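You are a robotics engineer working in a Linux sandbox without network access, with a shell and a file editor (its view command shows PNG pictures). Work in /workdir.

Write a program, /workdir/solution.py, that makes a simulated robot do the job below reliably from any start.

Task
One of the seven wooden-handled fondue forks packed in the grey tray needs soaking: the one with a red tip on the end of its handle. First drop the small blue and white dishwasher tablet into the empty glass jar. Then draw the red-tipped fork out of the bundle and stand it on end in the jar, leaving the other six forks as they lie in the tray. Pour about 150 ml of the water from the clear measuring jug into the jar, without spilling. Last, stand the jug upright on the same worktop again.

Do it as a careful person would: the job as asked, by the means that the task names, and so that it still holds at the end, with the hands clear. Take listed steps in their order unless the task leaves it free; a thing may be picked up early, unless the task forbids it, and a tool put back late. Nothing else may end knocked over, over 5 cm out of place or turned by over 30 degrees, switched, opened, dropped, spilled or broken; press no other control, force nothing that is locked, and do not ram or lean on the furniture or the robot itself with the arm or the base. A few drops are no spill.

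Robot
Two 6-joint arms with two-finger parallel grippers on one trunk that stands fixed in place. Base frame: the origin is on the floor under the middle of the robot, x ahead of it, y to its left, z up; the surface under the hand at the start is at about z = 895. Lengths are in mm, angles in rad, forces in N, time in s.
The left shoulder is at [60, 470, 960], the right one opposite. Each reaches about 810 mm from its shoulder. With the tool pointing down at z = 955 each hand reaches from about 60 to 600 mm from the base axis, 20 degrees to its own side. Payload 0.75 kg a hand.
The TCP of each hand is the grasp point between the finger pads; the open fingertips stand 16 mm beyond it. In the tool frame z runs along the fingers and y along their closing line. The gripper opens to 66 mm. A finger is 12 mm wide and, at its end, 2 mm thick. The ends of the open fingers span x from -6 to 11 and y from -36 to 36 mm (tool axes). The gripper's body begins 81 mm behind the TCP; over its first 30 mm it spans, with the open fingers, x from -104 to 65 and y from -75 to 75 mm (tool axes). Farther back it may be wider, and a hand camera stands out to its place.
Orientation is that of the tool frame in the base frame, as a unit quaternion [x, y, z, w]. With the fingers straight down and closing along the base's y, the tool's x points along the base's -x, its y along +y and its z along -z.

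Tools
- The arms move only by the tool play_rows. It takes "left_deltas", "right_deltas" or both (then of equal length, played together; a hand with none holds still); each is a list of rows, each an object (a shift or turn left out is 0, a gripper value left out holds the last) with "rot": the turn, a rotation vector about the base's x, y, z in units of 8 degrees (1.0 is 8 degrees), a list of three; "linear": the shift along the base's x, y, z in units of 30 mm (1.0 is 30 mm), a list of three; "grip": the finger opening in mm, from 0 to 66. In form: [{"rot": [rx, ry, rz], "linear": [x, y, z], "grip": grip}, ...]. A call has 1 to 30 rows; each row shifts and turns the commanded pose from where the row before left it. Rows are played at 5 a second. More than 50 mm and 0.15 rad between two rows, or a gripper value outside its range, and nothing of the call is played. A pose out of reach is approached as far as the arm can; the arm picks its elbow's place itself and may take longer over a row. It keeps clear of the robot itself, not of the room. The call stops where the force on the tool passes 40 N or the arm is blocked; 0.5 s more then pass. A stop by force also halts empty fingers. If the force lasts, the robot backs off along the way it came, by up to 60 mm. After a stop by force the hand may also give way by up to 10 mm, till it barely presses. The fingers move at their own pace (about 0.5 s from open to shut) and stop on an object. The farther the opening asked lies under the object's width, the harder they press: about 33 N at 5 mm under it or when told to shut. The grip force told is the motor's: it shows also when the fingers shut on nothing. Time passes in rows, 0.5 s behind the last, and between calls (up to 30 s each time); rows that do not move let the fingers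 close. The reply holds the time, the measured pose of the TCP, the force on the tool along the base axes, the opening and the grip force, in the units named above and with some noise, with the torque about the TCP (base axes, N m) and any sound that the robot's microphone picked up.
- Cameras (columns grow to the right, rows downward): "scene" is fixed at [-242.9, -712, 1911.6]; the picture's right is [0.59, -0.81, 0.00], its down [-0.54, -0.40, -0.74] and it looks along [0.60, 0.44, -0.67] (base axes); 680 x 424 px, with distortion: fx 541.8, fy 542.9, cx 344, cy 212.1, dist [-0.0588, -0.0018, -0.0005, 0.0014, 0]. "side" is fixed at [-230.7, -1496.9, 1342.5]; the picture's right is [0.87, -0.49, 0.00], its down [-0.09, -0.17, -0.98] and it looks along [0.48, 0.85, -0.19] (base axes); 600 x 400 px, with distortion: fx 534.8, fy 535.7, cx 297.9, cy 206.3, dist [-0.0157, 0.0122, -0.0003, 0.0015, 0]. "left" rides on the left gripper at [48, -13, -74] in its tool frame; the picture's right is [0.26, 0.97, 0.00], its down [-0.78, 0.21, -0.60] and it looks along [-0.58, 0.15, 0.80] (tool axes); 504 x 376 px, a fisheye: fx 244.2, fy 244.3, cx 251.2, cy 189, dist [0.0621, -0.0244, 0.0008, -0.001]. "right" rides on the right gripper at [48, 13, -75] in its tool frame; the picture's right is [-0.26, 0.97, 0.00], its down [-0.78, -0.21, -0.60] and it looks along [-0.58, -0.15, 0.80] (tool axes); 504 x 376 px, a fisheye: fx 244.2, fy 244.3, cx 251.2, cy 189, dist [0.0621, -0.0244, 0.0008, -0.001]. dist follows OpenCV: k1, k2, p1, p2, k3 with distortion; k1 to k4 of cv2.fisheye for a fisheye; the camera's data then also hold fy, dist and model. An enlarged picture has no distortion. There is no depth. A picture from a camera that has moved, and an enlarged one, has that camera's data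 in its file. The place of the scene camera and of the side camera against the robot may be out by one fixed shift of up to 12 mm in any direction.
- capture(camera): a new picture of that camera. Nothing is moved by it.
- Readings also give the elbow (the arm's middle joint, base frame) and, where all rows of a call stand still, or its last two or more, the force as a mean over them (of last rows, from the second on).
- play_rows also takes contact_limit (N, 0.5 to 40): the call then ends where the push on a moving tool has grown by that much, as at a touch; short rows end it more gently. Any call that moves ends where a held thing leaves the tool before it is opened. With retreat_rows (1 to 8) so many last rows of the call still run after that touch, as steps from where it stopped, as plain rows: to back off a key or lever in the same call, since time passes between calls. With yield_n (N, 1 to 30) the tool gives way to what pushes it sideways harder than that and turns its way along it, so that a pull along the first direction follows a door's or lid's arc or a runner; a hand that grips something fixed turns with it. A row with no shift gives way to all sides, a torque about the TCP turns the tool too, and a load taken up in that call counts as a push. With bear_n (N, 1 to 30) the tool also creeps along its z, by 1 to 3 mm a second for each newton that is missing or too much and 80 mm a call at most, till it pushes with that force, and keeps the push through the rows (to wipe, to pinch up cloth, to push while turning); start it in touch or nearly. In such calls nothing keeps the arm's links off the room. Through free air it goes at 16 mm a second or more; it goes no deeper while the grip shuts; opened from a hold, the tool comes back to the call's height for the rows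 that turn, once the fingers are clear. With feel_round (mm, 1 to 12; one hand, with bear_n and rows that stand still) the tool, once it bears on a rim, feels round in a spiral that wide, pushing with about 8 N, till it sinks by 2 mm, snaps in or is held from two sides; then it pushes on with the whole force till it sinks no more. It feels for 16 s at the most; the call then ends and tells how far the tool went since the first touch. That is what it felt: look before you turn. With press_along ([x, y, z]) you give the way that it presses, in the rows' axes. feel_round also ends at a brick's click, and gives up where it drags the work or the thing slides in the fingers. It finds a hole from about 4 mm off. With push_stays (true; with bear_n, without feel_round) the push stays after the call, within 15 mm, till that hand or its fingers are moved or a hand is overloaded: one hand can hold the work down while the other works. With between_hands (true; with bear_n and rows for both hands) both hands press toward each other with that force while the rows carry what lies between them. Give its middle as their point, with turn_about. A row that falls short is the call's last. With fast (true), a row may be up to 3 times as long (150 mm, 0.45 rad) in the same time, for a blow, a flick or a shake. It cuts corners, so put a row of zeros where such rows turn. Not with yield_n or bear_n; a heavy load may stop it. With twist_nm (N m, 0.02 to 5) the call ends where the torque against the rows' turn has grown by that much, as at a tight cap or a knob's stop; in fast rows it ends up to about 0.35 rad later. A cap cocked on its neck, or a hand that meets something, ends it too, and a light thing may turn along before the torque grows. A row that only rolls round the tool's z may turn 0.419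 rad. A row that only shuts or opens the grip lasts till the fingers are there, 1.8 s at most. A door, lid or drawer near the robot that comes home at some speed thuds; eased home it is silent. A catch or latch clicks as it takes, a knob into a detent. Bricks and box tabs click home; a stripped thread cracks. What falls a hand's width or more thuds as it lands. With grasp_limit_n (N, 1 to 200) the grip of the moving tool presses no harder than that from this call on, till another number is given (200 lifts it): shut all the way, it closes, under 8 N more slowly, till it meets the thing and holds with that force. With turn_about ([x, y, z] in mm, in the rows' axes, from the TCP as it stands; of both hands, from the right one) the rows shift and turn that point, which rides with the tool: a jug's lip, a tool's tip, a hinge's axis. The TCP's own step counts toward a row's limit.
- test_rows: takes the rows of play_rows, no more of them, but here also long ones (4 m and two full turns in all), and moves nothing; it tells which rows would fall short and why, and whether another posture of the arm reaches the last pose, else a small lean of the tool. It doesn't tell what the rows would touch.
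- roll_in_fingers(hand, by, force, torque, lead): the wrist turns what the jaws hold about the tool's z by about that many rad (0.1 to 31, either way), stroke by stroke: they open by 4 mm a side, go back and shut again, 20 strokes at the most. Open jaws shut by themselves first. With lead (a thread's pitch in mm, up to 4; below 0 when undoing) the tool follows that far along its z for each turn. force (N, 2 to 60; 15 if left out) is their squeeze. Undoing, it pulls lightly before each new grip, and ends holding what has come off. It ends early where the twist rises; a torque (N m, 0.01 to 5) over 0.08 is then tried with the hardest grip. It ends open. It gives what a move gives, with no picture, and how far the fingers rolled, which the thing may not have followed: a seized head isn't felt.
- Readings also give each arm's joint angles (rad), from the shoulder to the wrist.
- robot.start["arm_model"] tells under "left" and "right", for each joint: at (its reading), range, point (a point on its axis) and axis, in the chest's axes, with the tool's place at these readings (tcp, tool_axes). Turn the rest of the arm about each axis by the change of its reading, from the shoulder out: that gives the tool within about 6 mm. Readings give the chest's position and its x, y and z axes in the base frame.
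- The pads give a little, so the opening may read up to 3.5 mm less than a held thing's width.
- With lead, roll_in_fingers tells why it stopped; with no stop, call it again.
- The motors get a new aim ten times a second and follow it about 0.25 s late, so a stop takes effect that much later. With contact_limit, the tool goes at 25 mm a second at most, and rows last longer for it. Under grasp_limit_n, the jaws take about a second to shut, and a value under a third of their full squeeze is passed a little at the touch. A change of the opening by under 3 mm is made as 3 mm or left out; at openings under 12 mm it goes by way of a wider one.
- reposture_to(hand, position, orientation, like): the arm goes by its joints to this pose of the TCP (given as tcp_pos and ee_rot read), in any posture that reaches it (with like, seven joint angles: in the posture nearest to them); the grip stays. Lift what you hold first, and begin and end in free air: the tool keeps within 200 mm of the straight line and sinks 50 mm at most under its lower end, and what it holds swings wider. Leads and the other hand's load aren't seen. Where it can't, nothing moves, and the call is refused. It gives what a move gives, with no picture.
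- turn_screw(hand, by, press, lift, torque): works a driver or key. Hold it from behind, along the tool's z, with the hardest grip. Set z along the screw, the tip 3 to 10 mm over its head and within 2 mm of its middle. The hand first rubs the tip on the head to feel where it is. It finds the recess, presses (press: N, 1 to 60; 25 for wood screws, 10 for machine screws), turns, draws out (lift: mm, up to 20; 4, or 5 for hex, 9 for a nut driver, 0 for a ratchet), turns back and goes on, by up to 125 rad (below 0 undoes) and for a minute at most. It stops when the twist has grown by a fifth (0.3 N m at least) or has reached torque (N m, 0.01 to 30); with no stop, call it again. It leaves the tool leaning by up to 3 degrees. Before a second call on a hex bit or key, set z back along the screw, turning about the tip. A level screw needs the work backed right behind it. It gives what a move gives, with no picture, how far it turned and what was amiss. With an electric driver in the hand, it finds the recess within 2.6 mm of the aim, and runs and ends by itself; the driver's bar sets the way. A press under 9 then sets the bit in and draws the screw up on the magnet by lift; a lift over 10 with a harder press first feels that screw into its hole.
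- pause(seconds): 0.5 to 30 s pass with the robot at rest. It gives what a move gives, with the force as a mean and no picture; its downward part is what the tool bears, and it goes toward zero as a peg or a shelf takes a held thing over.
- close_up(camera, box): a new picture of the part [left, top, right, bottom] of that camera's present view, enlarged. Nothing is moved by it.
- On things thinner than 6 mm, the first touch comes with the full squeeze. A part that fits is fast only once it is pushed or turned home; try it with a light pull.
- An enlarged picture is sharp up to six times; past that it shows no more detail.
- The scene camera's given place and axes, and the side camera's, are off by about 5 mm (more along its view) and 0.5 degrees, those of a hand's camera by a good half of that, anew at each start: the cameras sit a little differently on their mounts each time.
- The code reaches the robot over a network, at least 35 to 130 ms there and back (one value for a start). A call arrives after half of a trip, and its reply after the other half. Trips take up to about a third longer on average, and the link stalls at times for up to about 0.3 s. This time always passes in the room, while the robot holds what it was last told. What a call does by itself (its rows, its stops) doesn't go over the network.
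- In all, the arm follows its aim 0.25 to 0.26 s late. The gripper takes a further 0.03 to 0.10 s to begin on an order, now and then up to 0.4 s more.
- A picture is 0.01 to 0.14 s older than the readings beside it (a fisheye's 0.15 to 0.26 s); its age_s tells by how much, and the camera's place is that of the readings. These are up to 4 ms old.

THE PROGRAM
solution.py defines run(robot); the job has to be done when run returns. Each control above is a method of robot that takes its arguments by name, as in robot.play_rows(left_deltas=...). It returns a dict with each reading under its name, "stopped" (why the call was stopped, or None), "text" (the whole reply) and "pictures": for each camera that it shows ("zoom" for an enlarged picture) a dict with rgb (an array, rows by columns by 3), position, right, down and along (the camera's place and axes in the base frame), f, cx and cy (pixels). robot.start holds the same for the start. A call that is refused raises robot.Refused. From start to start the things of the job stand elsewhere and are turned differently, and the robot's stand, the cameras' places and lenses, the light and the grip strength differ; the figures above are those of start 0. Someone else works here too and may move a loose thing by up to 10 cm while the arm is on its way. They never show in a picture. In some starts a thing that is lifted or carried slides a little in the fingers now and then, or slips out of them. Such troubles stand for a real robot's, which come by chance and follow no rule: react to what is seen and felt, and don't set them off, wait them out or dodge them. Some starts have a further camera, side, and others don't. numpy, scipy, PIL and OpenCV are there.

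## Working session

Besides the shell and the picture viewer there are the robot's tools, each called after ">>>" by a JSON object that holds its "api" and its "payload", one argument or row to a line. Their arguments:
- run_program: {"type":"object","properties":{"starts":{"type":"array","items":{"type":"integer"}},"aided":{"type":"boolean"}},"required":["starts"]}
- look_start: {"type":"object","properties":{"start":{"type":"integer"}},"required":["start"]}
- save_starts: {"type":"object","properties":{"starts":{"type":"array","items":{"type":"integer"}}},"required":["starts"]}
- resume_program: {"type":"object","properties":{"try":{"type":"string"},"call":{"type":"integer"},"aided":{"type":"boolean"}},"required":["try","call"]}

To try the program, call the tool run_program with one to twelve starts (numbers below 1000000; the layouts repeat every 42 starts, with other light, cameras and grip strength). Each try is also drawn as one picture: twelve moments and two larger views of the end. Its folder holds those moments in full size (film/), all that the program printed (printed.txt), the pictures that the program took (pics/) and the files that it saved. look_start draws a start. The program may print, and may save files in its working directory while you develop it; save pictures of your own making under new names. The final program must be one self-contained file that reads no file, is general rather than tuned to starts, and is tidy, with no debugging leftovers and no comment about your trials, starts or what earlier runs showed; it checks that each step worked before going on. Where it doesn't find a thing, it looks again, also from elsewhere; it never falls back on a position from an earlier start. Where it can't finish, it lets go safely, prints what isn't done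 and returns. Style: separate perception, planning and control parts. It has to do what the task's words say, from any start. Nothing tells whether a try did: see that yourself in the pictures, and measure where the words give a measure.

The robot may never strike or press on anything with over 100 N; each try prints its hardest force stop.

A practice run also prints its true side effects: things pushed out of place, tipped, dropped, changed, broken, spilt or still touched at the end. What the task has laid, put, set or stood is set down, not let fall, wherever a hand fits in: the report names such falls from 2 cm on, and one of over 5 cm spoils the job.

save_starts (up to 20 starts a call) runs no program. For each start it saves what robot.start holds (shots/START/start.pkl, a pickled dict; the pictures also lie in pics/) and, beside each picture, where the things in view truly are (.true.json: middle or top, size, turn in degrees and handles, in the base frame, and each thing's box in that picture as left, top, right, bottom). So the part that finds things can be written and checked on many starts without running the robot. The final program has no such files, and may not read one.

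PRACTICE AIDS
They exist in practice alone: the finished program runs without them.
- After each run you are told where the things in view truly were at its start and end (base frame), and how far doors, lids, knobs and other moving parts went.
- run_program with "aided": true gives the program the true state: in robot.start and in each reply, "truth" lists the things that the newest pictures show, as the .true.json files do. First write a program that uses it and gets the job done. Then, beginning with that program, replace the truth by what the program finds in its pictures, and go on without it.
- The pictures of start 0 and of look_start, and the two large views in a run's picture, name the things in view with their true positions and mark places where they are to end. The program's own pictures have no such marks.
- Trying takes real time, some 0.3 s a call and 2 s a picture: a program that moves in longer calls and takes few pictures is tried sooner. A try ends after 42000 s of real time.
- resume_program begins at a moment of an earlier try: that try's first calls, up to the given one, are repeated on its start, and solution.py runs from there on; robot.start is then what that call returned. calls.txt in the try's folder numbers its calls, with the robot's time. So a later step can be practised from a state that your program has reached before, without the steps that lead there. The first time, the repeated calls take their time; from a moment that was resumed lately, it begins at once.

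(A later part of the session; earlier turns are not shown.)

```bash
cd /workdir; cat parts/g_plans.py parts/h_posts.py
```

```text
# ======================================================================================
# Planning: which hand takes each thing, how, and how it brings it to the jar
# ======================================================================================

PAD = np.array([3.5, 0.0, 9.0])  # the middle of the fingertips' pads, in the tool frame
FORK_HOLD = 45.0  # from the red tip
FORK_OPENING, HANDLE_OPENING, RIM_OPENING = 16.0, 30.0, 30.0
JUG_LIP = np.array([48.0, 0.0, JUG_HEIGHT])
CARRY_HEIGHT = 85.0
# The jug's tilt in degrees, and how far its lip is then short of the jar's middle and over the jar's rim
POURING_ARC = np.array([(0, 75, 95), (20, 55, 85), (40, 28, 58), (52, 14, 36), (62, 10, 27), (82, 10, 17), (100, 10, 17)], float)


class Scene:
    """Where the things of the job are thought to be; a thing in a hand or in the jar is None."""

    def __init__(self, arms, front, covered, tablet, fork, jar, jug):
        self.arms, self.tablet, self.fork, self.jar, self.jug = arms, tablet, fork, jar, jug
        self.tablet_in_jar = self.fork_in_jar = None
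        self.failures = []  # (arm, grasp) of the attempts at the present step that went wrong
        cells = map_cells(Room.CELL)
        for T, x, radius in ((jar, 0, 65), (jug, 0, 72), (jug, -75, 35), (tablet, 0, 30)):
            if T is not None:
                covered = covered & (np.linalg.norm(cells - apply(T, x * X)[:2], axis=-1) > radius)
        self.room = Room(front, covered & (cells[..., 0] > front))

    def other(self, arm):
        return next(other for other in self.arms if other is not arm)

    def against(self, arm, grasp):
        """The handicap of a hand and a grasp that have failed before."""
        return sum(0.3 + 0.6 * np.allclose(grasp, failed) for used, failed in self.failures if used is arm)

    def space(self, arm, opening, held=NO_BALLS, without=(), low=False):
        """The free space of an arm, leaving out the things named in without."""
        vessels, bodies = [], []
        if "other arm" not in without:
            bodies.append(Figure(self.other(arm), 66).whole(self.other(arm).q))
        if "jar" not in without:
            vessels.append((self.jar, 44, JAR_HEIGHT))
        if "fork" not in without and self.fork_in_jar is not None:
            bodies.append(placed(self.jar @ self.fork_in_jar, FORK_BALLS))
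        if "jug" not in without:
            vessels.append((self.jug, 48, JUG_HEIGHT))
            bodies.append(placed(self.jug, JUG_BALLS[-len(HANDLE_BALLS) - 1:]))
        return Space(Figure(arm, opening, held), self.room, vessels, bodies, low)


def merit(space, poses, least=6.0, enough=30.0):
    """For candidates (..., k, 4, 4) of k poses in a row: 0 to 2 for room and ease; minus infinity if impossible."""
    q = space.figure.kinematics.solve(poses)
    easy = ease(space.figure.kinematics, q).min(-1)
    good = (easy > 0.08) & (np.abs(np.diff(q, axis=-2)).max((-1, -2), initial=0) < 0.9)
    clear = np.full(easy.shape, -1.0)
    clear[good] = space.clearance(q[good].reshape(-1, 6)).reshape(-1, q.shape[-2]).min(-1)
    return np.where(clear > least, easy + np.minimum(clear, enough) / enough, -np.inf)


def best(choices):
    """The choice with the highest merit, which each holds first, without that; None if all are impossible."""
    choices = [choice for choice in choices if np.isfinite(choice[0])]
    return max(choices, key=lambda choice: choice[0])[1:] if choices else None


def pinch(R, point):
    """The tool's pose with its pads on a point."""
    return pose(R, np.asarray(point, float) - R @ PAD)


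def backed(T, distance):
    return shifted(T, -distance * T[:3, 2])


def tablet_grasps():
    """(tool in the tablet's frame, width between the fingers, handicap)."""
    for quarter in range(4):
        for lean in np.array([0, 15, -15, 30, -30, 45, 55]) * DEG:
            height = 2 + 7 * np.cos(lean) + 5 * abs(np.sin(lean))
            yield pinch(tool_facing(quarter * np.pi / 2, lean), height * Z), TABLET_SIZE[1 - quarter % 2], 0.4 * (quarter % 2) + 0.4 * abs(lean)


def plan_tablet(scene):
    """The arm, its grasp and the tablet's width in it."""
    choices = []
    for arm in scene.arms:
        if plan_drop(scene, arm) is not None:
            for grasp, width, handicap in tablet_grasps():
                G = scene.tablet @ grasp
                space = scene.space(arm, width + 16, without=["other arm"], low=True)
                score = merit(space, np.array([G, backed(G, 60), shifted(G, 90 * Z)]), 2, 15)
                choices.append((score - handicap - scene.against(arm, grasp), arm, grasp, width))
    return best(choices)


def drop_poses(jar, R):
    """Over the jar's mouth, and in it; leaning fingers reach past the middle, so that they stay off the rim."""
    return np.array([pinch(R, apply(jar, (JAR_HEIGHT + up) * Z) + R[:, 2] * [8, 8, 0]) for up in (55, -3)])


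def plan_drop(scene, arm):
    """How the tool is turned over the jar."""
    leans, yaws = grid([0, -180], [50, 180], 15).T * DEG
    turns = [tool_facing(yaw, lean) for yaw, lean in zip(yaws, leans)]
    poses = np.array([drop_poses(scene.jar, R) for R in turns])
    scores = merit(scene.space(arm, None, without=["other arm"]), poses) - 0.6 * leans
    scores -= 0.1 * np.abs(np.nan_to_num(arm.kinematics.solve(poses[:, 0])[:, 5]))
    return turns[np.argmax(scores)] if np.isfinite(scores.max()) else None


def fork_grasp(angle):
    """The tool in the fork's frame, its fingers at an angle to the fork and the red tip in its camera's view."""
    return pinch(tool_axes(np.cos(angle) * Z - np.sin(angle) * Y, -X), FORK_HOLD * Z - 3 * Y)


def fork_poses(fork, grasp):
    """The tool where it looks at the fork, just over the grasp, and in the grasp."""
    G = fork @ grasp
    return np.array([shifted(G, 65 * Z - 35 * fork[:3, 2]), shifted(G, 24 * Z), G])


def standing_poses(jar, foot, lean, tilt_in):
    """The fork on its way into the jar, till its prongs are on the place foot and it leans by lean (vectors)."""
    poses = []
    for share, height in ((0, JAR_HEIGHT + 22), (0, JAR_HEIGHT - 15), (0.4, 60), (1, foot[2])):
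        R = rotation(np.cross(Z, share * lean + (1 - share) * tilt_in * min(height / 110, 1))) @ np.diag([1, -1, -1])
        poses.append(pose(R, jar[:3, 3] + [*share * foot[:2], height] - FORK_LENGTH * R[:, 2]))
    return np.array(poses)


def footholds(direction, tablet=None):
    """(handicap, place on the jar's floor) for the prongs, off the tablet and so that the fork leans in a direction."""
    holds = []
    for aside in np.array([0, 25, -25, 50, -50, 80, -80]) * DEG:
        for radius in (12, 18, 24, 30):
            foot = (JAR_FLOOR + 3) * Z - radius * heading(direction + aside)
            gap = 6 if radius > 20 else 0
            if tablet is not None:
                gap = min(np.linalg.norm((foot - tablet)[:2]) - TABLET_SIZE[0] / 2 - 6, 6)
            holds.append((0.4 * aside ** 2 + radius / 60 + 0.1 * (6 - max(gap, -2)), foot + (gap < 2) * TABLET_SIZE[2] * Z))
    return [min(holds[k:k + 4], key=lambda hold: hold[0]) for k in range(0, len(holds), 4)]


def plan_standing(scene, arm, grasp, holds):
    """The merit and the tool's poses that stand the fork, held with grasp, on one of the footholds in the jar."""
    toward_arm = unit((arm.kinematics.shoulder - scene.jar[:3, 3]) * [1, 1, 0])
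    poses, handicaps = [], []
    for handicap, foot in holds:
        lean = -unit([*foot[:2], 0]) * np.arctan2(np.hypot(*foot[:2]) + JAR_MOUTH - 9, JAR_HEIGHT - foot[2])
        for tilt in np.array([0, 12, 24]) * DEG:
            forks = standing_poses(scene.jar, foot, lean, tilt * toward_arm)
            for roll in np.arange(0, 360, 15) * DEG:
                tools = forks @ pose(rotation(roll * Z)) @ grasp
                poses.append([*tools, backed(tools[-1], 45)])
                handicaps.append(handicap + tilt)
    scores = merit(scene.space(arm, FORK_OPENING, without=["other arm", "fork"]), np.array(poses)) - handicaps
    return scores.max(), poses[np.argmax(scores)]


def plan_fork(scene, holds):
    """The arm and its grasp."""
    choices = []
    for arm in scene.arms:
        for angle, handicap in ((45, 3.0), (55, 1.5), (65, 0.3), (75, 0.0), (85, 0.0), (95, 0.1)):  # steep fingers fit best
            grasp = fork_grasp(angle * DEG)
            poses = fork_poses(scene.fork, grasp)
            score = min(merit(scene.space(arm, None, without=["other arm"], low=True), poses, 0, 15),
                        merit(scene.space(arm, FORK_OPENING, without=["other arm"]), shifted(poses[-1], CARRY_HEIGHT * Z)[None]))
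            if np.isfinite(score):
                score += plan_standing(scene, arm, grasp, holds)[0]
                choices.append((score - handicap - scene.against(arm, grasp), arm, grasp))
    return best(choices)


def handle_grasp(bearing, pitch):
    """The tool in the jug's frame, with the straight part of the handle well between the fingers."""
    R = tool_facing(bearing, np.pi / 2 - pitch)
    return shifted(pinch(R, [-87, 0, 78]), 16 * R[:, 2])


def handle_grasps():
    """Taken from the side, the handle cannot swivel between the fingers."""
    angles = np.array([(80, 20), (80, 30), (80, 40), (90, 20), (90, 30), (90, 40), (100, 20), (100, 30)]) * DEG
    return np.array([handle_grasp(side * bearing, pitch) for side in (-1, 1) for bearing, pitch in angles])


def withdrawn(T, distance):
    """The tool on its way out of a grasp of the jug; flat fingers first leave the handle's loop on a level."""
    along, T = T[..., :3, 2], T.copy()
    first = np.where(along[..., 2:] > -0.72, unit(along * [1, 1, 0]), along)
    T[..., :3, 3] -= min(distance, 30) * first + max(distance - 30, 0) * along
    return T


def rim_grasps():
    """The tool in the jug's frame, one finger inside the wall and one outside, clear of spout and handle."""
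    grasps = []
    for place in np.array([40, 65, 90, 115, 140, -40, -65, -90, -115, -140]) * DEG:
        for side in (-1, 1):
            for lean in np.array([20, 40]) * DEG:
                R = tool_facing(place + side * np.pi / 2, lean)
                grasps.append(shifted(pinch(R, 46 * heading(place) + (JUG_HEIGHT - 10) * Z), 14 * R[:, 2]))
    return np.array(grasps)


def by_handle(grasp):
    return grasp[0, 3] < -60


def firmness(grasp):
    """The handle is the better hold, and on the rim steep fingers are."""
    return 0.3 if by_handle(grasp) else -2 * (1 + grasp[2, 2])


def sagged(grasp):
    """A grasp of the jug once its weight has turned it in the pads."""
    return turned(grasp, -5 * DEG * unit(np.cross(grasp[:3, 3], Z)), grasp[:3, 3])


def pouring_pose(jar, direction, tilt):
    """The jug with its lip over the jar, its spout pointing in a direction, at a tilt."""
    short, over = [np.interp(tilt / DEG, POURING_ARC[:, 0], POURING_ARC[:, k]) for k in (1, 2)]
    R = rotation(direction * Z) @ rotation(tilt * Y)
    return pose(R, jar[:3, 3] + (JAR_HEIGHT + over) * Z - short * heading(direction) - R @ JUG_LIP)


POUR_DIRECTIONS = np.arange(0, 360, 15) * DEG


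def pouring_merits(scene, arm, grasp):
    """The merit of pouring in each of the directions with the jug held in a grasp."""
    tilts = np.array([0, 20, 40, 55, 70, 80, 90]) * DEG
    poses = np.array([[pouring_pose(scene.jar, direction, tilt) for tilt in tilts] for direction in POUR_DIRECTIONS]) @ grasp
    held = placed(inverse(grasp), JUG_BALLS)
    return np.minimum(merit(scene.space(arm, 10, held, without=["other arm", "jug", "jar"]), poses, 10),
                      merit(scene.space(arm, 10, without=["other arm", "jug"]), poses, 15))


def taking_merits(scene, arm, jugs, grasps, opening, least=4.0):
    """The merit of each grasp of the jug at each of some poses, from the approach to the lift."""
    G = jugs[:, None] @ grasps
    poses = np.stack([withdrawn(G, 65), withdrawn(G, 30), G, pose(p=CARRY_HEIGHT * Z) @ G], 2)
    return merit(scene.space(arm, opening, without=["other arm", "jug"], low=True), poses, least, 20)


def free_places(scene, near, within):
    """Places on the bare worktop, well off its edge, where the jug can stand and be turned."""
    places = near + grid([-within] * 2, [within + 1] * 2, 30)
    tall = scene.room.distance(on_top(places, 70))
    return places[(scene.room.bare_around(places) > 60) & (tall > 85) & (places[:, 0] > scene.room.front + 90)
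                  & (np.linalg.norm(places - scene.jar[:2, 3], axis=1) > 135)]


def carrying_route(scene, arm, grasp, start, goal):
    """Joint angles that carry the jug, upright, from one pose to another; or None."""
    space = scene.space(arm, 10, placed(inverse(grasp), JUG_BALLS), without=["jug"])

    def joints(states):
        T = np.tile(np.eye(4), (len(states), 1, 1))
        T[:, :3, :3], T[:, :3, 3] = Kinematics.about(2, states[:, 3]), states[:, :3]
        return arm.kinematics.solve(T @ grasp)

    turn = wrap(yaw_of(goal) - yaw_of(start))
    for way in (turn, turn - 2 * np.pi * np.sign(turn)):
        a, b = np.r_[start[:3, 3], yaw_of(start)], np.r_[goal[:3, 3], yaw_of(start) + way]
        low, high = np.minimum(a, b) - [220, 120, 0, 0.8], np.maximum(a, b) + [60, 120, 150, 0.8]
        path = space.route(a, b, low, high, np.array([1, 1, 1, 130]), joints)
        if path is not None:
            return path
    return None


def find_pourers(scene):
    """(merit for each direction, arm, grasp) of all handle grasps with which the jar can be filled."""
    pourers = [(pouring_merits(scene, arm, grasp) - 0.5 * abs(grasp[0, 2]), arm, grasp) for arm in scene.arms for grasp in handle_grasps()]
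    return [pourer for pourer in pourers if pourer[0].max() > 0.8]


def plan_pour(scene, pourers, least):
    """The arm, its grasp of the jug as it stands, and the direction to pour in; None if nothing has the least merit."""
    choices = []
    for pouring, arm, grasp in pourers:
        taking = taking_merits(scene, arm, scene.jug[None], grasp[None], HANDLE_OPENING)[0, 0]
        if taking > least:
            choices.append((taking + 2 * pouring.max() - scene.against(arm, grasp), arm, grasp, POUR_DIRECTIONS[np.argmax(pouring)]))
    for _, arm, grasp, direction in sorted(choices, key=lambda choice: -choice[0])[:6]:
        if carrying_route(scene, arm, grasp, shifted(scene.jug, CARRY_HEIGHT * Z), pouring_pose(scene.jar, direction, 0)) is not None:
            return arm, grasp, direction
    return None


def plan_restaging(scene, pourers):
    """The arm, its grasp and its opening, and a new pose of the jug in which its handle is easier to take."""
    here = scene.jug[:2, 3]
    jugs = np.array([standing(*place, yaw) for place in free_places(scene, here, 210) for yaw in np.arange(0, 360, 20) * DEG])
    if not len(jugs):
        return None
    top = sorted(pourers, key=lambda pourer: -pourer[0].max())[:10]
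    worth = np.max([taking_merits(scene, arm, jugs, grasp[None], HANDLE_OPENING)[:, 0] + 2 * pouring.max()
                    for pouring, arm, grasp in top], 0)
    nearer = -np.linalg.norm(jugs[:, :2, 3] - top[0][1].kinematics.shoulder[:2], axis=1) / 200
    turn = np.abs(wrap(np.arctan2(jugs[:, 1, 0], jugs[:, 0, 0]) - yaw_of(scene.jug)))
    worth = np.where(np.isfinite(worth), worth - np.linalg.norm(jugs[:, :2, 3] - here, axis=1) / 600 - 0.1 * turn, nearer)
    choices = []
    for arm in scene.arms:
        for grasps, opening in ((handle_grasps(), HANDLE_OPENING), (rim_grasps(), RIM_OPENING)):
            taking = taking_merits(scene, arm, scene.jug[None], grasps, opening)[0]
            for k in np.argsort(-taking)[:min(np.isfinite(taking).sum(), 10)]:
                scores = np.minimum(taking_merits(scene, arm, jugs, grasps[k][None], opening)[:, 0], taking[k])
                scores += worth + firmness(grasps[k]) - scene.against(arm, grasps[k])
                choices += [(scores[j], arm, grasps[k], opening, jugs[j]) for j in np.argsort(-scores)[:2] if np.isfinite(scores[j])]
    for _, arm, grasp, opening, jug in sorted(choices, key=lambda choice: -choice[0])[:10]:
        if carrying_route(scene, arm, grasp, *[shifted(T, CARRY_HEIGHT * Z) for T in (scene.jug, jug)]) is not None:
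            return arm, grasp, opening, jug
    return None


def plan_setting_down(scene, arm, grasp, opening, place):
    """The pose at which the held jug is set down: the place meant for it, or else one near that; or None."""
    free = scene.room.bare_around(place[None, :2, 3])[0] > 40 and apart(place, scene.jar) > 110
    spots = [place[:2, 3]] * int(free) + list(free_places(scene, place[:2, 3], 210))
    jugs = np.array([standing(*xy, yaw_of(place) + turn) for xy in spots for turn in np.arange(0, 360, 20) * DEG]).reshape(-1, 4, 4)
    changes = np.array([apart(jug, place) / 80 + 0.15 * abs(wrap(yaw_of(jug) - yaw_of(place))) for jug in jugs])
    scores = taking_merits(scene, arm, jugs, grasp[None], opening, 0)[:, 0] - changes + 3 * (changes < 1e-6)
    for k in np.argsort(-scores)[:min(np.isfinite(scores).sum(), 20)]:
        if carrying_route(scene, arm, grasp, arm.pose @ inverse(grasp), shifted(jugs[k], CARRY_HEIGHT * Z)) is not None:
            return jugs[k]
    return None


def foreseen_direction(scene):
    """The direction in which the water will be poured."""
    pourers = find_pourers(scene)
    plan = plan_pour(scene, pourers, 1.0)
    if plan is None:
        restaged = copy.copy(scene)
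        restaged.jug = (plan_restaging(scene, pourers) or [scene.jug])[-1]
        plan = plan_pour(restaged, pourers, 0.0)
    return plan[2] if plan else 0.0


# ======================================================================================
# Planning: from where the free hand watches the other one at the jar
# ======================================================================================


def eye_poses(centre):
    """Poses of a camera that looks at a place, and a handicap for each."""
    bearing, elevation, distance, roll, nod = [axis.ravel() for axis in np.meshgrid(
        np.arange(0, 360, 15) * DEG, np.array([18, 28, 38, 50]) * DEG, [240, 310, 390, 480, 600],
        np.array([0, 40, -40, 180, 140, -140]) * DEG, np.array([0, 15, 28]) * DEG)]
    about = Kinematics.about
    facing = about(2, bearing) @ about(1, -elevation) @ np.column_stack([Y, -Z, -X])
    T = np.tile(np.eye(4), (len(bearing), 1, 1))
    T[:, :3, :3], T[:, :3, 3] = facing @ about(2, roll) @ about(0, -nod), centre - distance[:, None] * facing[..., 2]
    return T, np.abs(distance - 280) / 300 + np.abs(elevation - 30 * DEG) * 1.5


def past_the_fingers(mount, rays):
    """Which rays from a hand's camera, in the tool's axes, lie in its picture and miss its open fingers."""
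    x, y, z = np.moveaxis(rays, -1, 0)
    right, down, along = np.moveaxis(rays @ mount[:3, :3], -1, 0)
    framed = (np.abs(np.arctan2(down, along)) < 0.68) & (np.abs(np.arctan2(right, along)) < 0.9)
    return framed & ((x > -0.42 * z) | (np.abs(mount[1, 3] - 59 * y / np.minimum(x, -1e-3)) < 29))


def plan_post(scene, worker, poses, held, sights, across=None):
    """Joint angles at which the other hand sees the jar and further sights, clear of the worker at all its poses.

    With across, a direction, it rather looks at right angles to that. None if there is no such place.
    """
    arm, centre = scene.other(worker), apply(scene.jar, 80 * Z)
    path = np.vstack([worker.q, worker.joints_along(poses)])
    eyes, handicaps = eye_poses(centre)
    tools = eyes @ inverse(arm.mount)
    q = arm.kinematics.solve(tools)
    points = np.concatenate([apply(scene.jar, ring(40, z, np.arange(6) * np.pi / 3)) for z in (5, 40, JAR_HEIGHT)] + [sights])
    in_view = past_the_fingers(arm.mount, unit(points - eyes[:, None, :3, 3]) @ tools[:, :3, :3])
    scores = np.where(ease(arm.kinematics, q) > 0.1, 0.5 * ease(arm.kinematics, q) + 4 * in_view.mean(1) - handicaps, -np.inf)
    if across is not None:
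        scores -= np.abs(unit(eyes[:, :3, 3] - centre) @ heading(across))
    space = scene.space(arm, 66, without=["other arm"] + ["jug"] * (across is not None))
    space.bodies = np.concatenate([space.bodies, Figure(worker, 44, held).whole(path)])
    clutter = scene.room.covered_near(centre, 200)
    standing_jug = placed(scene.jug, JUG_BALLS) if across is None else NO_BALLS
    screens = np.concatenate([Figure(worker, worker.opening).whole(path[[0, -1]]), clutter, standing_jug])
    choices = []
    for batch in np.array_split(np.argsort(-scores)[:np.isfinite(scores).sum()], 20):
        for k, clear in zip(batch, space.clearance(q[batch])):
            if clear > 35:
                hidden = in_view[k] & ~unhidden(eyes[k, :3, 3], points, screens)
                choices.append((scores[k] - 4 * hidden.mean() + min(clear, 70) / 140, q[k]))
        if len(choices) > 250:
            break
    return (best(choices) or [None])[0]
```

```bash
cd /workdir; cat parts/a_geometry.py parts/b_outline.py; cat dev/t_find2.py dev/env.py dev/rec.py
```

```text
import copy
from collections import Counter, defaultdict

import cv2
import numpy as np
from scipy import ndimage, optimize
from scipy.sparse import csgraph
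from scipy.spatial.transform import Rotation

# ======================================================================================
# Geometry: poses are 4 x 4 matrices, lengths mm, angles rad
# ======================================================================================

X, Y, Z = np.eye(3)
DEG = np.pi / 180


def unit(v):
    v = np.asarray(v, float)
    return v / np.linalg.norm(v, axis=-1, keepdims=True)


def wrap(a):
    return (a + np.pi) % (2 * np.pi) - np.pi


def heading(yaw):
    return np.array([np.cos(yaw), np.sin(yaw), 0.0])


def rotation(vector):
    return cv2.Rodrigues(np.asarray(vector, float).reshape(3, 1))[0]


def rotvec(R):
    return Rotation.from_matrix(R).as_rotvec()


def pose(R=None, p=(0, 0, 0)):
    T = np.eye(4)
    if R is not None:
        T[:3, :3] = R
    T[:3, 3] = p
    return T


def inverse(T):
    return pose(T[:3, :3].T, -T[:3, :3].T @ T[:3, 3])


def apply(T, points):
    return np.asarray(points, float) @ T[:3, :3].T + T[:3, 3]


def shifted(T, shift):
    return pose(T[:3, :3], T[:3, 3] + shift)


def turned(T, vector, about):
    R = rotation(vector)
    return pose(R @ T[:3, :3], about + R @ (T[:3, 3] - about))


def nudged(T, six):
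    """T shifted by six[:3] and turned about its own origin by six[3:], in the outer axes."""
    return pose(rotation(six[3:]) @ T[:3, :3], T[:3, 3] + six[:3])


def difference(A, B):
    """The six numbers that nudge B into A."""
    return np.r_[A[:3, 3] - B[:3, 3], rotvec(A[:3, :3] @ B[:3, :3].T)]


def apart(A, B):
    return np.linalg.norm(A[:3, 3] - B[:3, 3])


def between(A, B, t):
    return nudged(A, t * difference(B, A))


def tool_axes(along, closing):
    """The tool's rotation with its fingers along one direction and closing near another."""
    z = unit(along)
    y = unit(closing - (closing @ z) * z)
    return np.column_stack([np.cross(y, z), y, z])


def tool_facing(yaw, lean):
    """Fingers down and leaning out towards yaw, with the camera looking that way."""
    return tool_axes(np.sin(lean) * heading(yaw) - np.cos(lean) * Z, heading(yaw + np.pi / 2))


class Kinematics:
    """One arm: waist, shoulder, elbow and a spherical wrist, measured off the robot's arm model."""

    def __init__(self, model, chest):
        used = [0, 1, 3, 4, 5, 6]
        point = np.array(model["point"])[used] + chest
        axis = np.array(model["axis"])[used]
        at = np.array(model["at"])[used]
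        self.sign = np.array([1, 0, 0, 1, 0, 1]) * np.sign(axis[0, 2]) + np.array([0, 1, 1, 0, 1, 0])
        self.low, self.high = np.array(model["range"])[used].T
        self.shoulder = point[1]
        upper, fore = point[2] - point[1], point[4] - point[2]
        self.upper, self.fore = np.linalg.norm(upper), np.linalg.norm(fore)
        self.hand = np.linalg.norm(np.array(model["tcp"]) + chest - point[4])
        out = heading(at[0] * self.sign[0])
        self.upper_zero = np.arctan2(upper @ out, upper[2]) - at[1]
        self.fore_zero = np.arctan2(fore @ out, fore[2]) - at[1] - at[2]

    def from_reading(self, angles):
        return np.array(angles, float)[[0, 1, 3, 4, 5, 6]] * self.sign

    @staticmethod
    def about(axis, angle):
        c, s = np.cos(angle), np.sin(angle)
        R = np.zeros(np.shape(angle) + (3, 3))
        i, j = (axis + 1) % 3, (axis + 2) % 3
        R[..., axis, axis], R[..., i, i], R[..., j, j], R[..., i, j], R[..., j, i] = 1, c, c, -s, s
        return R

    def chain(self, q):
        """Elbow, wrist, tool pose and joint axes for joint angles of shape (..., 6)."""
        q = np.asarray(q, float)
        waist = self.about(2, q[..., 0])
        upper = waist @ self.about(1, q[..., 1] + self.upper_zero)
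        fore = waist @ self.about(1, q[..., 1] + q[..., 2] + self.fore_zero)
        rolled = fore @ self.about(2, q[..., 3])
        R = rolled @ self.about(1, q[..., 4]) @ self.about(2, q[..., 5])
        elbow = self.shoulder + self.upper * upper[..., 2]
        wrist = elbow + self.fore * fore[..., 2]
        T = np.zeros(q.shape[:-1] + (4, 4))
        T[..., :3, :3], T[..., :3, 3], T[..., 3, 3] = R, wrist + self.hand * R[..., 2], 1
        axes = np.stack([waist[..., 2], waist[..., 1], waist[..., 1], fore[..., 2], rolled[..., 1], R[..., 2]], -2)
        return elbow, wrist, T, axes

    def forward(self, q):
        return self.chain(q)[2]

    def solve(self, T, flip=False):
        """Elbow-up joint angles for poses (..., 4, 4); NaN where the wrist is out of reach."""
        R = T[..., :3, :3]
        w = T[..., :3, 3] - self.hand * R[..., 2] - self.shoulder
        q = np.zeros(w.shape[:-1] + (6,))
        q[..., 0] = np.arctan2(w[..., 1], w[..., 0])
        d = np.linalg.norm(w, axis=-1)
        with np.errstate(invalid="ignore"):
            bend = np.arccos((d * d - self.upper ** 2 - self.fore ** 2) / (2 * self.upper * self.fore))
        lean = np.arccos(w[..., 2] / d) - np.arctan2(self.fore * np.sin(bend), self.upper + self.fore * np.cos(bend))
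        q[..., 1] = lean - self.upper_zero
        q[..., 2] = lean + bend - self.fore_zero - q[..., 1]
        M = np.swapaxes(self.about(2, q[..., 0]) @ self.about(1, lean + bend), -1, -2) @ R
        s = -1 if flip else 1
        q[..., 3] = np.arctan2(s * M[..., 1, 2], s * M[..., 0, 2])
        q[..., 4] = s * np.arccos(np.clip(M[..., 2, 2], -1, 1))
        q[..., 5] = np.arctan2(s * M[..., 2, 1], -s * M[..., 2, 0])
        return q

    def track(self, poses, q):
        """Joint angles along poses (n, 4, 4), each nearest to the one before, beginning near q."""
        both = np.stack([self.solve(poses), self.solve(poses, flip=True)], 1)
        path = []
        for pair in both:
            steps = wrap(pair - q)
            q = q + steps[np.argmin(np.abs(steps).sum(1))]
            path.append(q)

    def slack(self, q):
        """The least distance to a joint's end, in rad; negative where there is no solution."""
        room = np.minimum(q - self.low, self.high - q)
        room[..., 2] = np.minimum(room[..., 2], q[..., 2] + self.fore_zero - self.upper_zero)
        return np.nan_to_num(room.min(-1), nan=-1.0)


NO_BALLS = np.zeros((0, 4))  # bodies are arrays of balls (x, y, z, radius)


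def unhidden(eye, points, body):
    """Which points are seen from eye past a body."""
    ahead = unit(points - eye) @ (body[:, :3] - eye).T
    along = np.clip(ahead, 0, np.linalg.norm(points - eye, axis=1, keepdims=True))
    return np.all(((body[:, :3] - eye) ** 2).sum(1) - 2 * along * ahead + along ** 2 > body[:, 3] ** 2, 1)


class Camera:
    """A picture with its lens, the pose of the camera that took it, and the parts of the robot that may hide things."""

    def __init__(self, shot, screens=NO_BALLS):
        self.screens = screens
        self.rgb = np.array(shot["rgb"], np.float32)
        axes = np.column_stack([shot["right"], shot["down"], shot["along"]])
        self.told = pose(Rotation.from_matrix(axes).as_matrix(), shot["position"])
        self.T = self.told.copy()
        self.focal = np.array([shot["f"], shot.get("fy", shot["f"])], float)
        self.centre = np.array([shot["cx"], shot["cy"]], float)
        self.fisheye = shot.get("model") == "fisheye"
        self.dist = np.array(shot.get("dist", np.zeros(5)), float)
        self.size = np.array(self.rgb.shape[1::-1])

    @property
    def position(self):
        return self.T[:3, 3]

    def _bend(self, theta):
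        t, k = theta * theta, self.dist
        return theta * (1 + t * (k[0] + t * (k[1] + t * (k[2] + t * k[3]))))

    def _distort(self, xy):
        x, y = xy[..., 0], xy[..., 1]
        k1, k2, p1, p2, k3 = self.dist
        r = np.minimum(x * x + y * y, 1.5)
        g = 1 + r * (k1 + r * (k2 + r * k3))
        return np.stack([x * g + 2 * p1 * x * y + p2 * (r + 2 * x * x), y * g + p1 * (r + 2 * y * y) + 2 * p2 * x * y], -1)

    def project(self, points, T=None):
        T = self.T if T is None else T
        c = (np.asarray(points, float) - T[:3, 3]) @ T[:3, :3]
        if self.fisheye:
            r = np.maximum(np.hypot(c[..., 0], c[..., 1]), 1e-9)
            xy = c[..., :2] * (self._bend(np.minimum(np.arctan2(r, c[..., 2]), 1.45)) / r)[..., None]
        else:
            xy = self._distort(c[..., :2] / np.maximum(c[..., 2:], 1e-3))
        return xy * self.focal + self.centre

    def own_rays(self, pixels):
        """Unit rays through pixels, in the camera's axes."""
        seen = (np.asarray(pixels, float) - self.centre) / self.focal
        if self.fisheye:
            r = np.maximum(np.linalg.norm(seen, axis=-1, keepdims=True), 1e-9)
            theta = r.copy()
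            for _ in range(6):
                theta += r - self._bend(theta)
            return np.concatenate([seen / r * np.sin(theta), np.cos(theta)], -1)
        xy = seen.copy()
        for _ in range(6):
            xy += seen - self._distort(xy)
        return unit(np.concatenate([xy, np.ones_like(xy[..., :1])], -1))

    def rays(self, pixels):
        return self.own_rays(pixels) @ self.T[:3, :3].T

    def on_level(self, pixels, z):
        d = self.rays(pixels)
        return self.position + d * ((z - self.position[2]) / np.minimum(d[..., 2], -1e-3))[..., None]

    def sees(self, pixels, margin=2):
        inside = np.all((pixels >= margin) & (pixels <= self.size - 1 - margin), -1)
        if self.fisheye:
            inside &= np.linalg.norm((pixels - self.centre) / self.focal, axis=-1) < 1.06
        return inside

    def shows(self, points):
        """Which points lie in the picture and are not behind the robot."""
        return self.sees(self.project(points), 4) & unhidden(self.position, points, self.screens)


# ======================================================================================
# Perception: fitting the outline of a known shape to pictures
# ======================================================================================


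def sample(image, pixels):
    """The picture's values at pixels of any shape (..., 2)."""
    flat = np.asarray(pixels, np.float32).reshape(-1, 2)
    rows = np.resize(flat, (len(flat) // 1024 + 1, 1024, 2))
    values = cv2.remap(image, rows, None, cv2.INTER_LINEAR, borderMode=cv2.BORDER_REPLICATE)
    return values.reshape((-1,) + image.shape[2:])[:len(flat)].reshape(pixels.shape[:-1] + image.shape[2:])


def strokes(points, length=None):
    """A polyline as short straight pieces, shape (n, 2, 3)."""
    points = np.asarray(points, float)
    if length:
        parts = [np.linspace(a, b, max(round(np.linalg.norm(b - a) / length), 1), endpoint=False)
                 for a, b in zip(points, points[1:])]
        points = np.concatenate(parts + [points[-1:]])
    return np.stack([points[:-1], points[1:]], 1)


def edge_evidence(camera, ends, offsets, depth):
    """How much the picture differs between the two sides of each stroke, moved sideways by offsets."""
    tangent = ends[:, 1] - ends[:, 0]
    normal = unit(tangent[:, ::-1] * [1, -1] + 1e-9)
    step = offsets[1] - offsets[0]
    n = max(int(round(depth / step)), 2)
    across = offsets[0] + (np.arange(len(offsets) + 2 * n - 1) - n + 0.5) * step
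    along = np.linspace(0.04, 0.96, 12)
    pixels = (ends[:, None, None, 0] + across[None, :, None, None] * normal[:, None, None]
              + along[None, None, :, None] * tangent[:, None, None])
    values = sample(camera.rgb, pixels).astype(float)
    channels = np.stack([values.mean(-1), values[..., 0] - values[..., 2]], -1)
    floor = np.array([3.0, 3.0]) ** 2
    sums = [np.cumsum(np.pad((channels ** k).mean(2), ((0, 0), (1, 0), (0, 0))), 1) for k in (1, 2)]
    mean, square = [(s[:, n:] - s[:, :-n]) / n for s in sums]
    spread = np.maximum(square - mean ** 2, 0) + floor
    both = (spread[:, n:] + spread[:, :-n]) / 2 + (mean[:, n:] - mean[:, :-n]) ** 2 / 4
    score = (np.log(both) - np.log(spread[:, n:] * spread[:, :-n]) / 2).sum(-1)
    score[~camera.sees(pixels[:, n:-n + 1, 6], 3)] = 0
    return score, normal


def fit_outline(outline, cameras, start, spread, reaches, depth=3.0):
    """Adjust the numbers of a shape till its outline lies on edges in the pictures.

    outline(numbers, camera) gives strokes in space; it is searched for within each of reaches
    (mm) in turn. Returns the numbers and the mean evidence under each picture's strokes.
    """
    start, spread = np.array(start, float), np.array(spread, float)
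    numbers = start.copy()
    for reach in reaches:
        grid = np.linspace(-reach, reach, 2 * int(np.clip(reach * 3, 8, 30)) + 1)
        scores, slopes, owner = [], [], []
        for index, camera in enumerate(cameras):
            space = outline(numbers, camera)
            ends = camera.project(space)
            scale = camera.focal[0] / np.median(np.linalg.norm(space[:, 0] - camera.position, axis=1))
            score, normal = edge_evidence(camera, ends, grid * scale, max(depth * scale, 2.5))
            moved = [camera.project(outline(numbers + 0.01 * d, camera)) - ends for d in np.diag(spread)]
            used = camera.shows(space.mean(1))
            slopes.append((np.einsum("pnek,nk->np", moved, normal) / (0.02 * scale))[used])
            scores.append(np.sqrt(np.maximum(score[used], 0)))
            owner.append(np.full(used.sum(), index))
        score, slope, owner = np.concatenate(scores), np.concatenate(slopes), np.concatenate(owner)
        if len(score) < 4:
            return numbers, np.zeros(len(cameras))
        step, drawn = np.zeros(len(start)), (numbers - start) / spread
        for width in np.repeat(np.geomspace(reach * 0.7, max(reach / 8, 0.5), 6), 4):
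            near = np.exp(-0.5 * ((grid - (slope @ step)[:, None]) / width) ** 2)
            odds = near * np.exp(6 * np.minimum(score, 1.5))
            total = odds.sum(1) + 1e-9
            trust = total / (total + 20 * near.sum(1) + 1e-9) / max(width / 2, 0.5) ** 2
            aim = odds @ grid / total
            step = np.linalg.solve((slope.T * trust) @ slope + np.eye(len(start)), (slope.T * trust) @ aim - drawn)
        numbers = numbers + step * spread
    near = np.abs(grid - (slope @ step)[:, None]) < 0.8
    under = (score * near).max(1)
    return numbers, np.array([under[owner == i].mean() if (owner == i).any() else 0.0 for i in range(len(cameras))])
exec(open('/workdir/dev/env.py').read())
import time
for d in pickle.load(open('out/looks.pkl','rb')):
    if ':' in d['name'] and int(d['name'].split(':')[1])>30: continue
    cams=[cam_of(dict(c,rgb=cv2.imdecode(c['rgb'],1))) for c in d['cams']]; L=layout(int(d['name'].split('start')[1].split(':')[0])); t=time.time()
    T=find_tablet(cams,standing(*L['jar'])); t=time.time()-t; F=find_fork(cams)
    print(d['name'],(T[:2,3]-L['tablet'][:2]).round(1),round(wrap(2*(yaw_of(T)-L['tablet'][2]-np.pi/2))/2/DEG),'%.0fs'%t,'fork',(F[:3,3]-[*L['fork'],895]).round(1),(np.arcsin(F[[0,2],2])/DEG).round(1),flush=True)
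import sys,glob,pickle,json,os
import numpy as np
np.set_printoptions(suppress=True,linewidth=160,precision=2)
sys.path.insert(0,'/workdir/dev')
for _f in sorted(glob.glob('/workdir/parts/*.py')): exec(compile(open(_f).read(),_f,'exec'))
from mont import mont
from plot import plot
def start_of(s): return pickle.load(open(f'/workdir/shots/{s}/start.pkl','rb'))
_st=start_of(0)
KIN={h:Kinematics(_st['arm_model'][h],np.array(_st['chest position'],float)) for h in('left','right')}
def load_rec(run):
    log=pickle.load(open(f'/workdir/runs/{run}/rec.pkl','rb'))
    for n,k,r in log:
        for p in r.get('pictures',{}).values(): p['rgb']=cv2.imdecode(p['rgb'],1)
    return log
def cam_of(d):
    c=Camera.__new__(Camera); c.screens=NO_BALLS; c.__dict__.update(d); c.rgb=c.rgb.astype(np.float32); return c
def views(run): return [cam_of(d) for d in pickle.load(open(f'/workdir/runs/{run}/views.pkl','rb'))]
SURVEYS=[42,85,129,176,227,273,317,361,409,459]
def layout(s):
    th={}
    for k in (s%42,s%42+42,s%42+84):
      for f in glob.glob(f'/workdir/shots/{k}/pics/*.true.json'):
        for t in json.load(open(f))['things']:
            if t['name']=='right worktop' or 'centre' in t: th.setdefault(t['name'],[]).append(t)
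    L={}; g=lambda n:th[n][0]
    t=g('dishwasher tablet'); L['tablet']=np.r_[t['centre'][:2],t['yaw']*DEG]
    L['jar']=np.array(g('empty jar')['centre'][:2])
    t=g('measuring jug'); L['jug']=np.r_[np.array(t['centre'][:2])+23.5*heading(t['yaw']*DEG)[:2],t['yaw']*DEG]
    L['fork']=np.array(g('fondue fork')['centre'][:2]); L['tray']=L['fork']-[0,3]
    w=g('right worktop')['top']; L['x0']=w[0]-200; L['dy']=w[1]+250
    return L
class Replay:
    """Plays a recorded try back to the code, offline."""
    class Refused(Exception): pass
    class End(BaseException): pass
    def __init__(s,run): s.log=load_rec(run); s.start=s.log[0][2]; s.i=0
    def __getattr__(s,n):
        def f(**k):
            s.i+=1
            if s.i>=len(s.log): raise Replay.End()
            e=s.log[s.i]; assert e[0]==n,(s.i,e[0],n); s.last=e[2]; return e[2]
        return f
class FakeArm:
    def __init__(s,h):
        s.side=h; s.kinematics=KIN[h]; s.mount=inverse(pose(Rotation.from_quat(_st[h+'_ee_rot']).as_matrix(),_st[h+'_tcp_pos']))@Camera(_st['pictures'][h]).T
        s.q=Eyes.posture(s,*Eyes.PARK)
def fake_scene(s):
    L=layout(s); front,cov=pickle.load(open('/workdir/runs/018_start459/room.pkl','rb')); c=map_cells(10); R=layout(459)
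    cov=cov&~((c[...,0]<front+330)&(c[...,1]<R['dy']+320))&(np.linalg.norm(c-R['jug'][:2]-[30,-10],axis=-1)>85)
    cov=ndimage.shift(cov,[round((L['x0']-280)/10),round((L['dy']+100)/10)],order=0,mode='nearest')
    cov|=(np.abs(c-L['tray'])<[83,128]).all(-1)
    way=np.array([0,-np.cos(7*DEG),-np.sin(7*DEG)])
    return Scene([FakeArm('right'),FakeArm('left')],L['x0'],cov,standing(*L['tablet']+[0,0,np.pi/2]),pose(tool_axes(way,Z),np.r_[L['fork'],917]-123*way),standing(*L['jar']),standing(*L['jug']))
def spy(run,*fns):
    for s in pickle.load(open(f'/workdir/runs/{run}/spy.pkl','rb')):
        if not fns or s['fn'] in fns:
            s['cams']=[cam_of(dict(d,rgb=cv2.imdecode(d['rgb'],1))) for d in s['cams']]; yield s
def lines(c,sets):
    im=np.ascontiguousarray(c.rgb.clip(0,255).astype(np.uint8))
    for shape,T,col in sets:
        P=apply(T,shape(apply(inverse(T),c.position))); v=c.shows(P.mean(1))
        for a,b in c.project(P[v]): cv2.line(im,tuple(np.round(a*16).astype(int)),tuple(np.round((a+(b-a)*0.5)*16).astype(int)),col,1,cv2.LINE_AA,4)
    return im
def scene_from(cams,dropped=True):
    import io,contextlib
    j=Job.__new__(Job); j.arms=[FakeArm('right'),FakeArm('left')]; j.tablet_dropped=dropped; j.levels=[]; j.water=None
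    with contextlib.redirect_stdout(io.StringIO()): j.take_in(cams)
    return j.scene


import pickle as _pickle, gc as _gc, builtins as _b
class _Rec:
    def __init__(s,robot,resume=None):
        s.r=robot; s.Refused=robot.Refused; s.old=[]
        if resume:
            s.old=_pickle.load(open('/workdir/runs/%s/rec.pkl'%resume[0],'rb'))[:resume[1]+1]
            s.log=[s.old.pop(0)]; s.start=s._full(s.log[0][2])
        else:
            s.start=robot.start; s.log=[('start',{},s._strip(robot.start))]
        s.replay=bool(resume)
    def _strip(s,r):
        r=dict(r)
        if 'pictures' in r: r['pictures']={k:dict(p,rgb=cv2.imencode('.png',p['rgb'])[1]) for k,p in r['pictures'].items()}
        return r
    def _full(s,r):
        r=dict(r)
        if 'pictures' in r: r['pictures']={k:dict(p,rgb=cv2.imdecode(p['rgb'],1)) for k,p in r['pictures'].items()}
        return r
    def _fix(s):
        for a in [o for o in _gc.get_objects() if isinstance(o,Arm)]:
            h=a.side; rd=lambda r:pose(Rotation.from_quat(r[h+'_ee_rot']).as_matrix(),r[h+'_tcp_pos']); C=rd(s.start)
            for n,k,r in s.log[1:]:
                for row in k.get(h+'_deltas',[]):
                    C=nudged(C,np.r_[30*np.array(row.get('linear',[0,0,0])),8*DEG*np.array(row.get('rot',[0,0,0]))])
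                if h+'_deltas' in k and r['stopped']: C=rd(r)
            a.command=C
    def __getattr__(s,n):
        def f(**k):
            if s.old:
                e=s.old.pop(0); assert e[0]==n,('replay differs at',len(s.log),e[0],n); s.log.append(e); r=s._full(e[2])
                if not s.old: s._fix(); print('--- live from call',len(s.log))
            else:
                r=getattr(s.r,n)(**k); s.log.append((n,k,s._strip(r)))
            s.last=r; return r
        return f
_run=run
def run(robot):
    r=_Rec(robot,globals().get('RESUME'))
    try: _run(r)
    finally: _pickle.dump(r.log,open('rec.pkl','wb'))
def print(*a):
    t=' '.join(map(str,a)); open('log.txt','a').write(t+'\n')
    if t[:1] not in ' =': _b.print(t)
_SHOTS=[]
def _pack(c): return dict(c.__dict__,rgb=cv2.imencode('.png',c.rgb.clip(0,255).round().astype(np.uint8))[1])
def _spy(name):
    f=globals()[name]
    def g(*a,**k):
        r=f(*a,**k); cams=next(x for x in a if isinstance(x,list) and x and isinstance(x[0],Camera))
        _SHOTS.append(dict(i=len(_R[0].log),fn=name,cams=[_pack(c) for c in cams],args=[x.__name__ if callable(x) else x for x in a if not isinstance(x,list)],kw=k,res=r)); return r
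    globals()[name]=g
for _n in ('find_vessels','refind_vessel','held_jug','held_fork'): _spy(_n)
_R=[]; _init=_Rec.__init__
def _i(s,*a): _R.append(s); _init(s,*a)
_Rec.__init__=_i
_run2=run
def run(robot):
    try: _run2(robot)
    finally: _pickle.dump(_SHOTS,open('spy.pkl','wb'))
```

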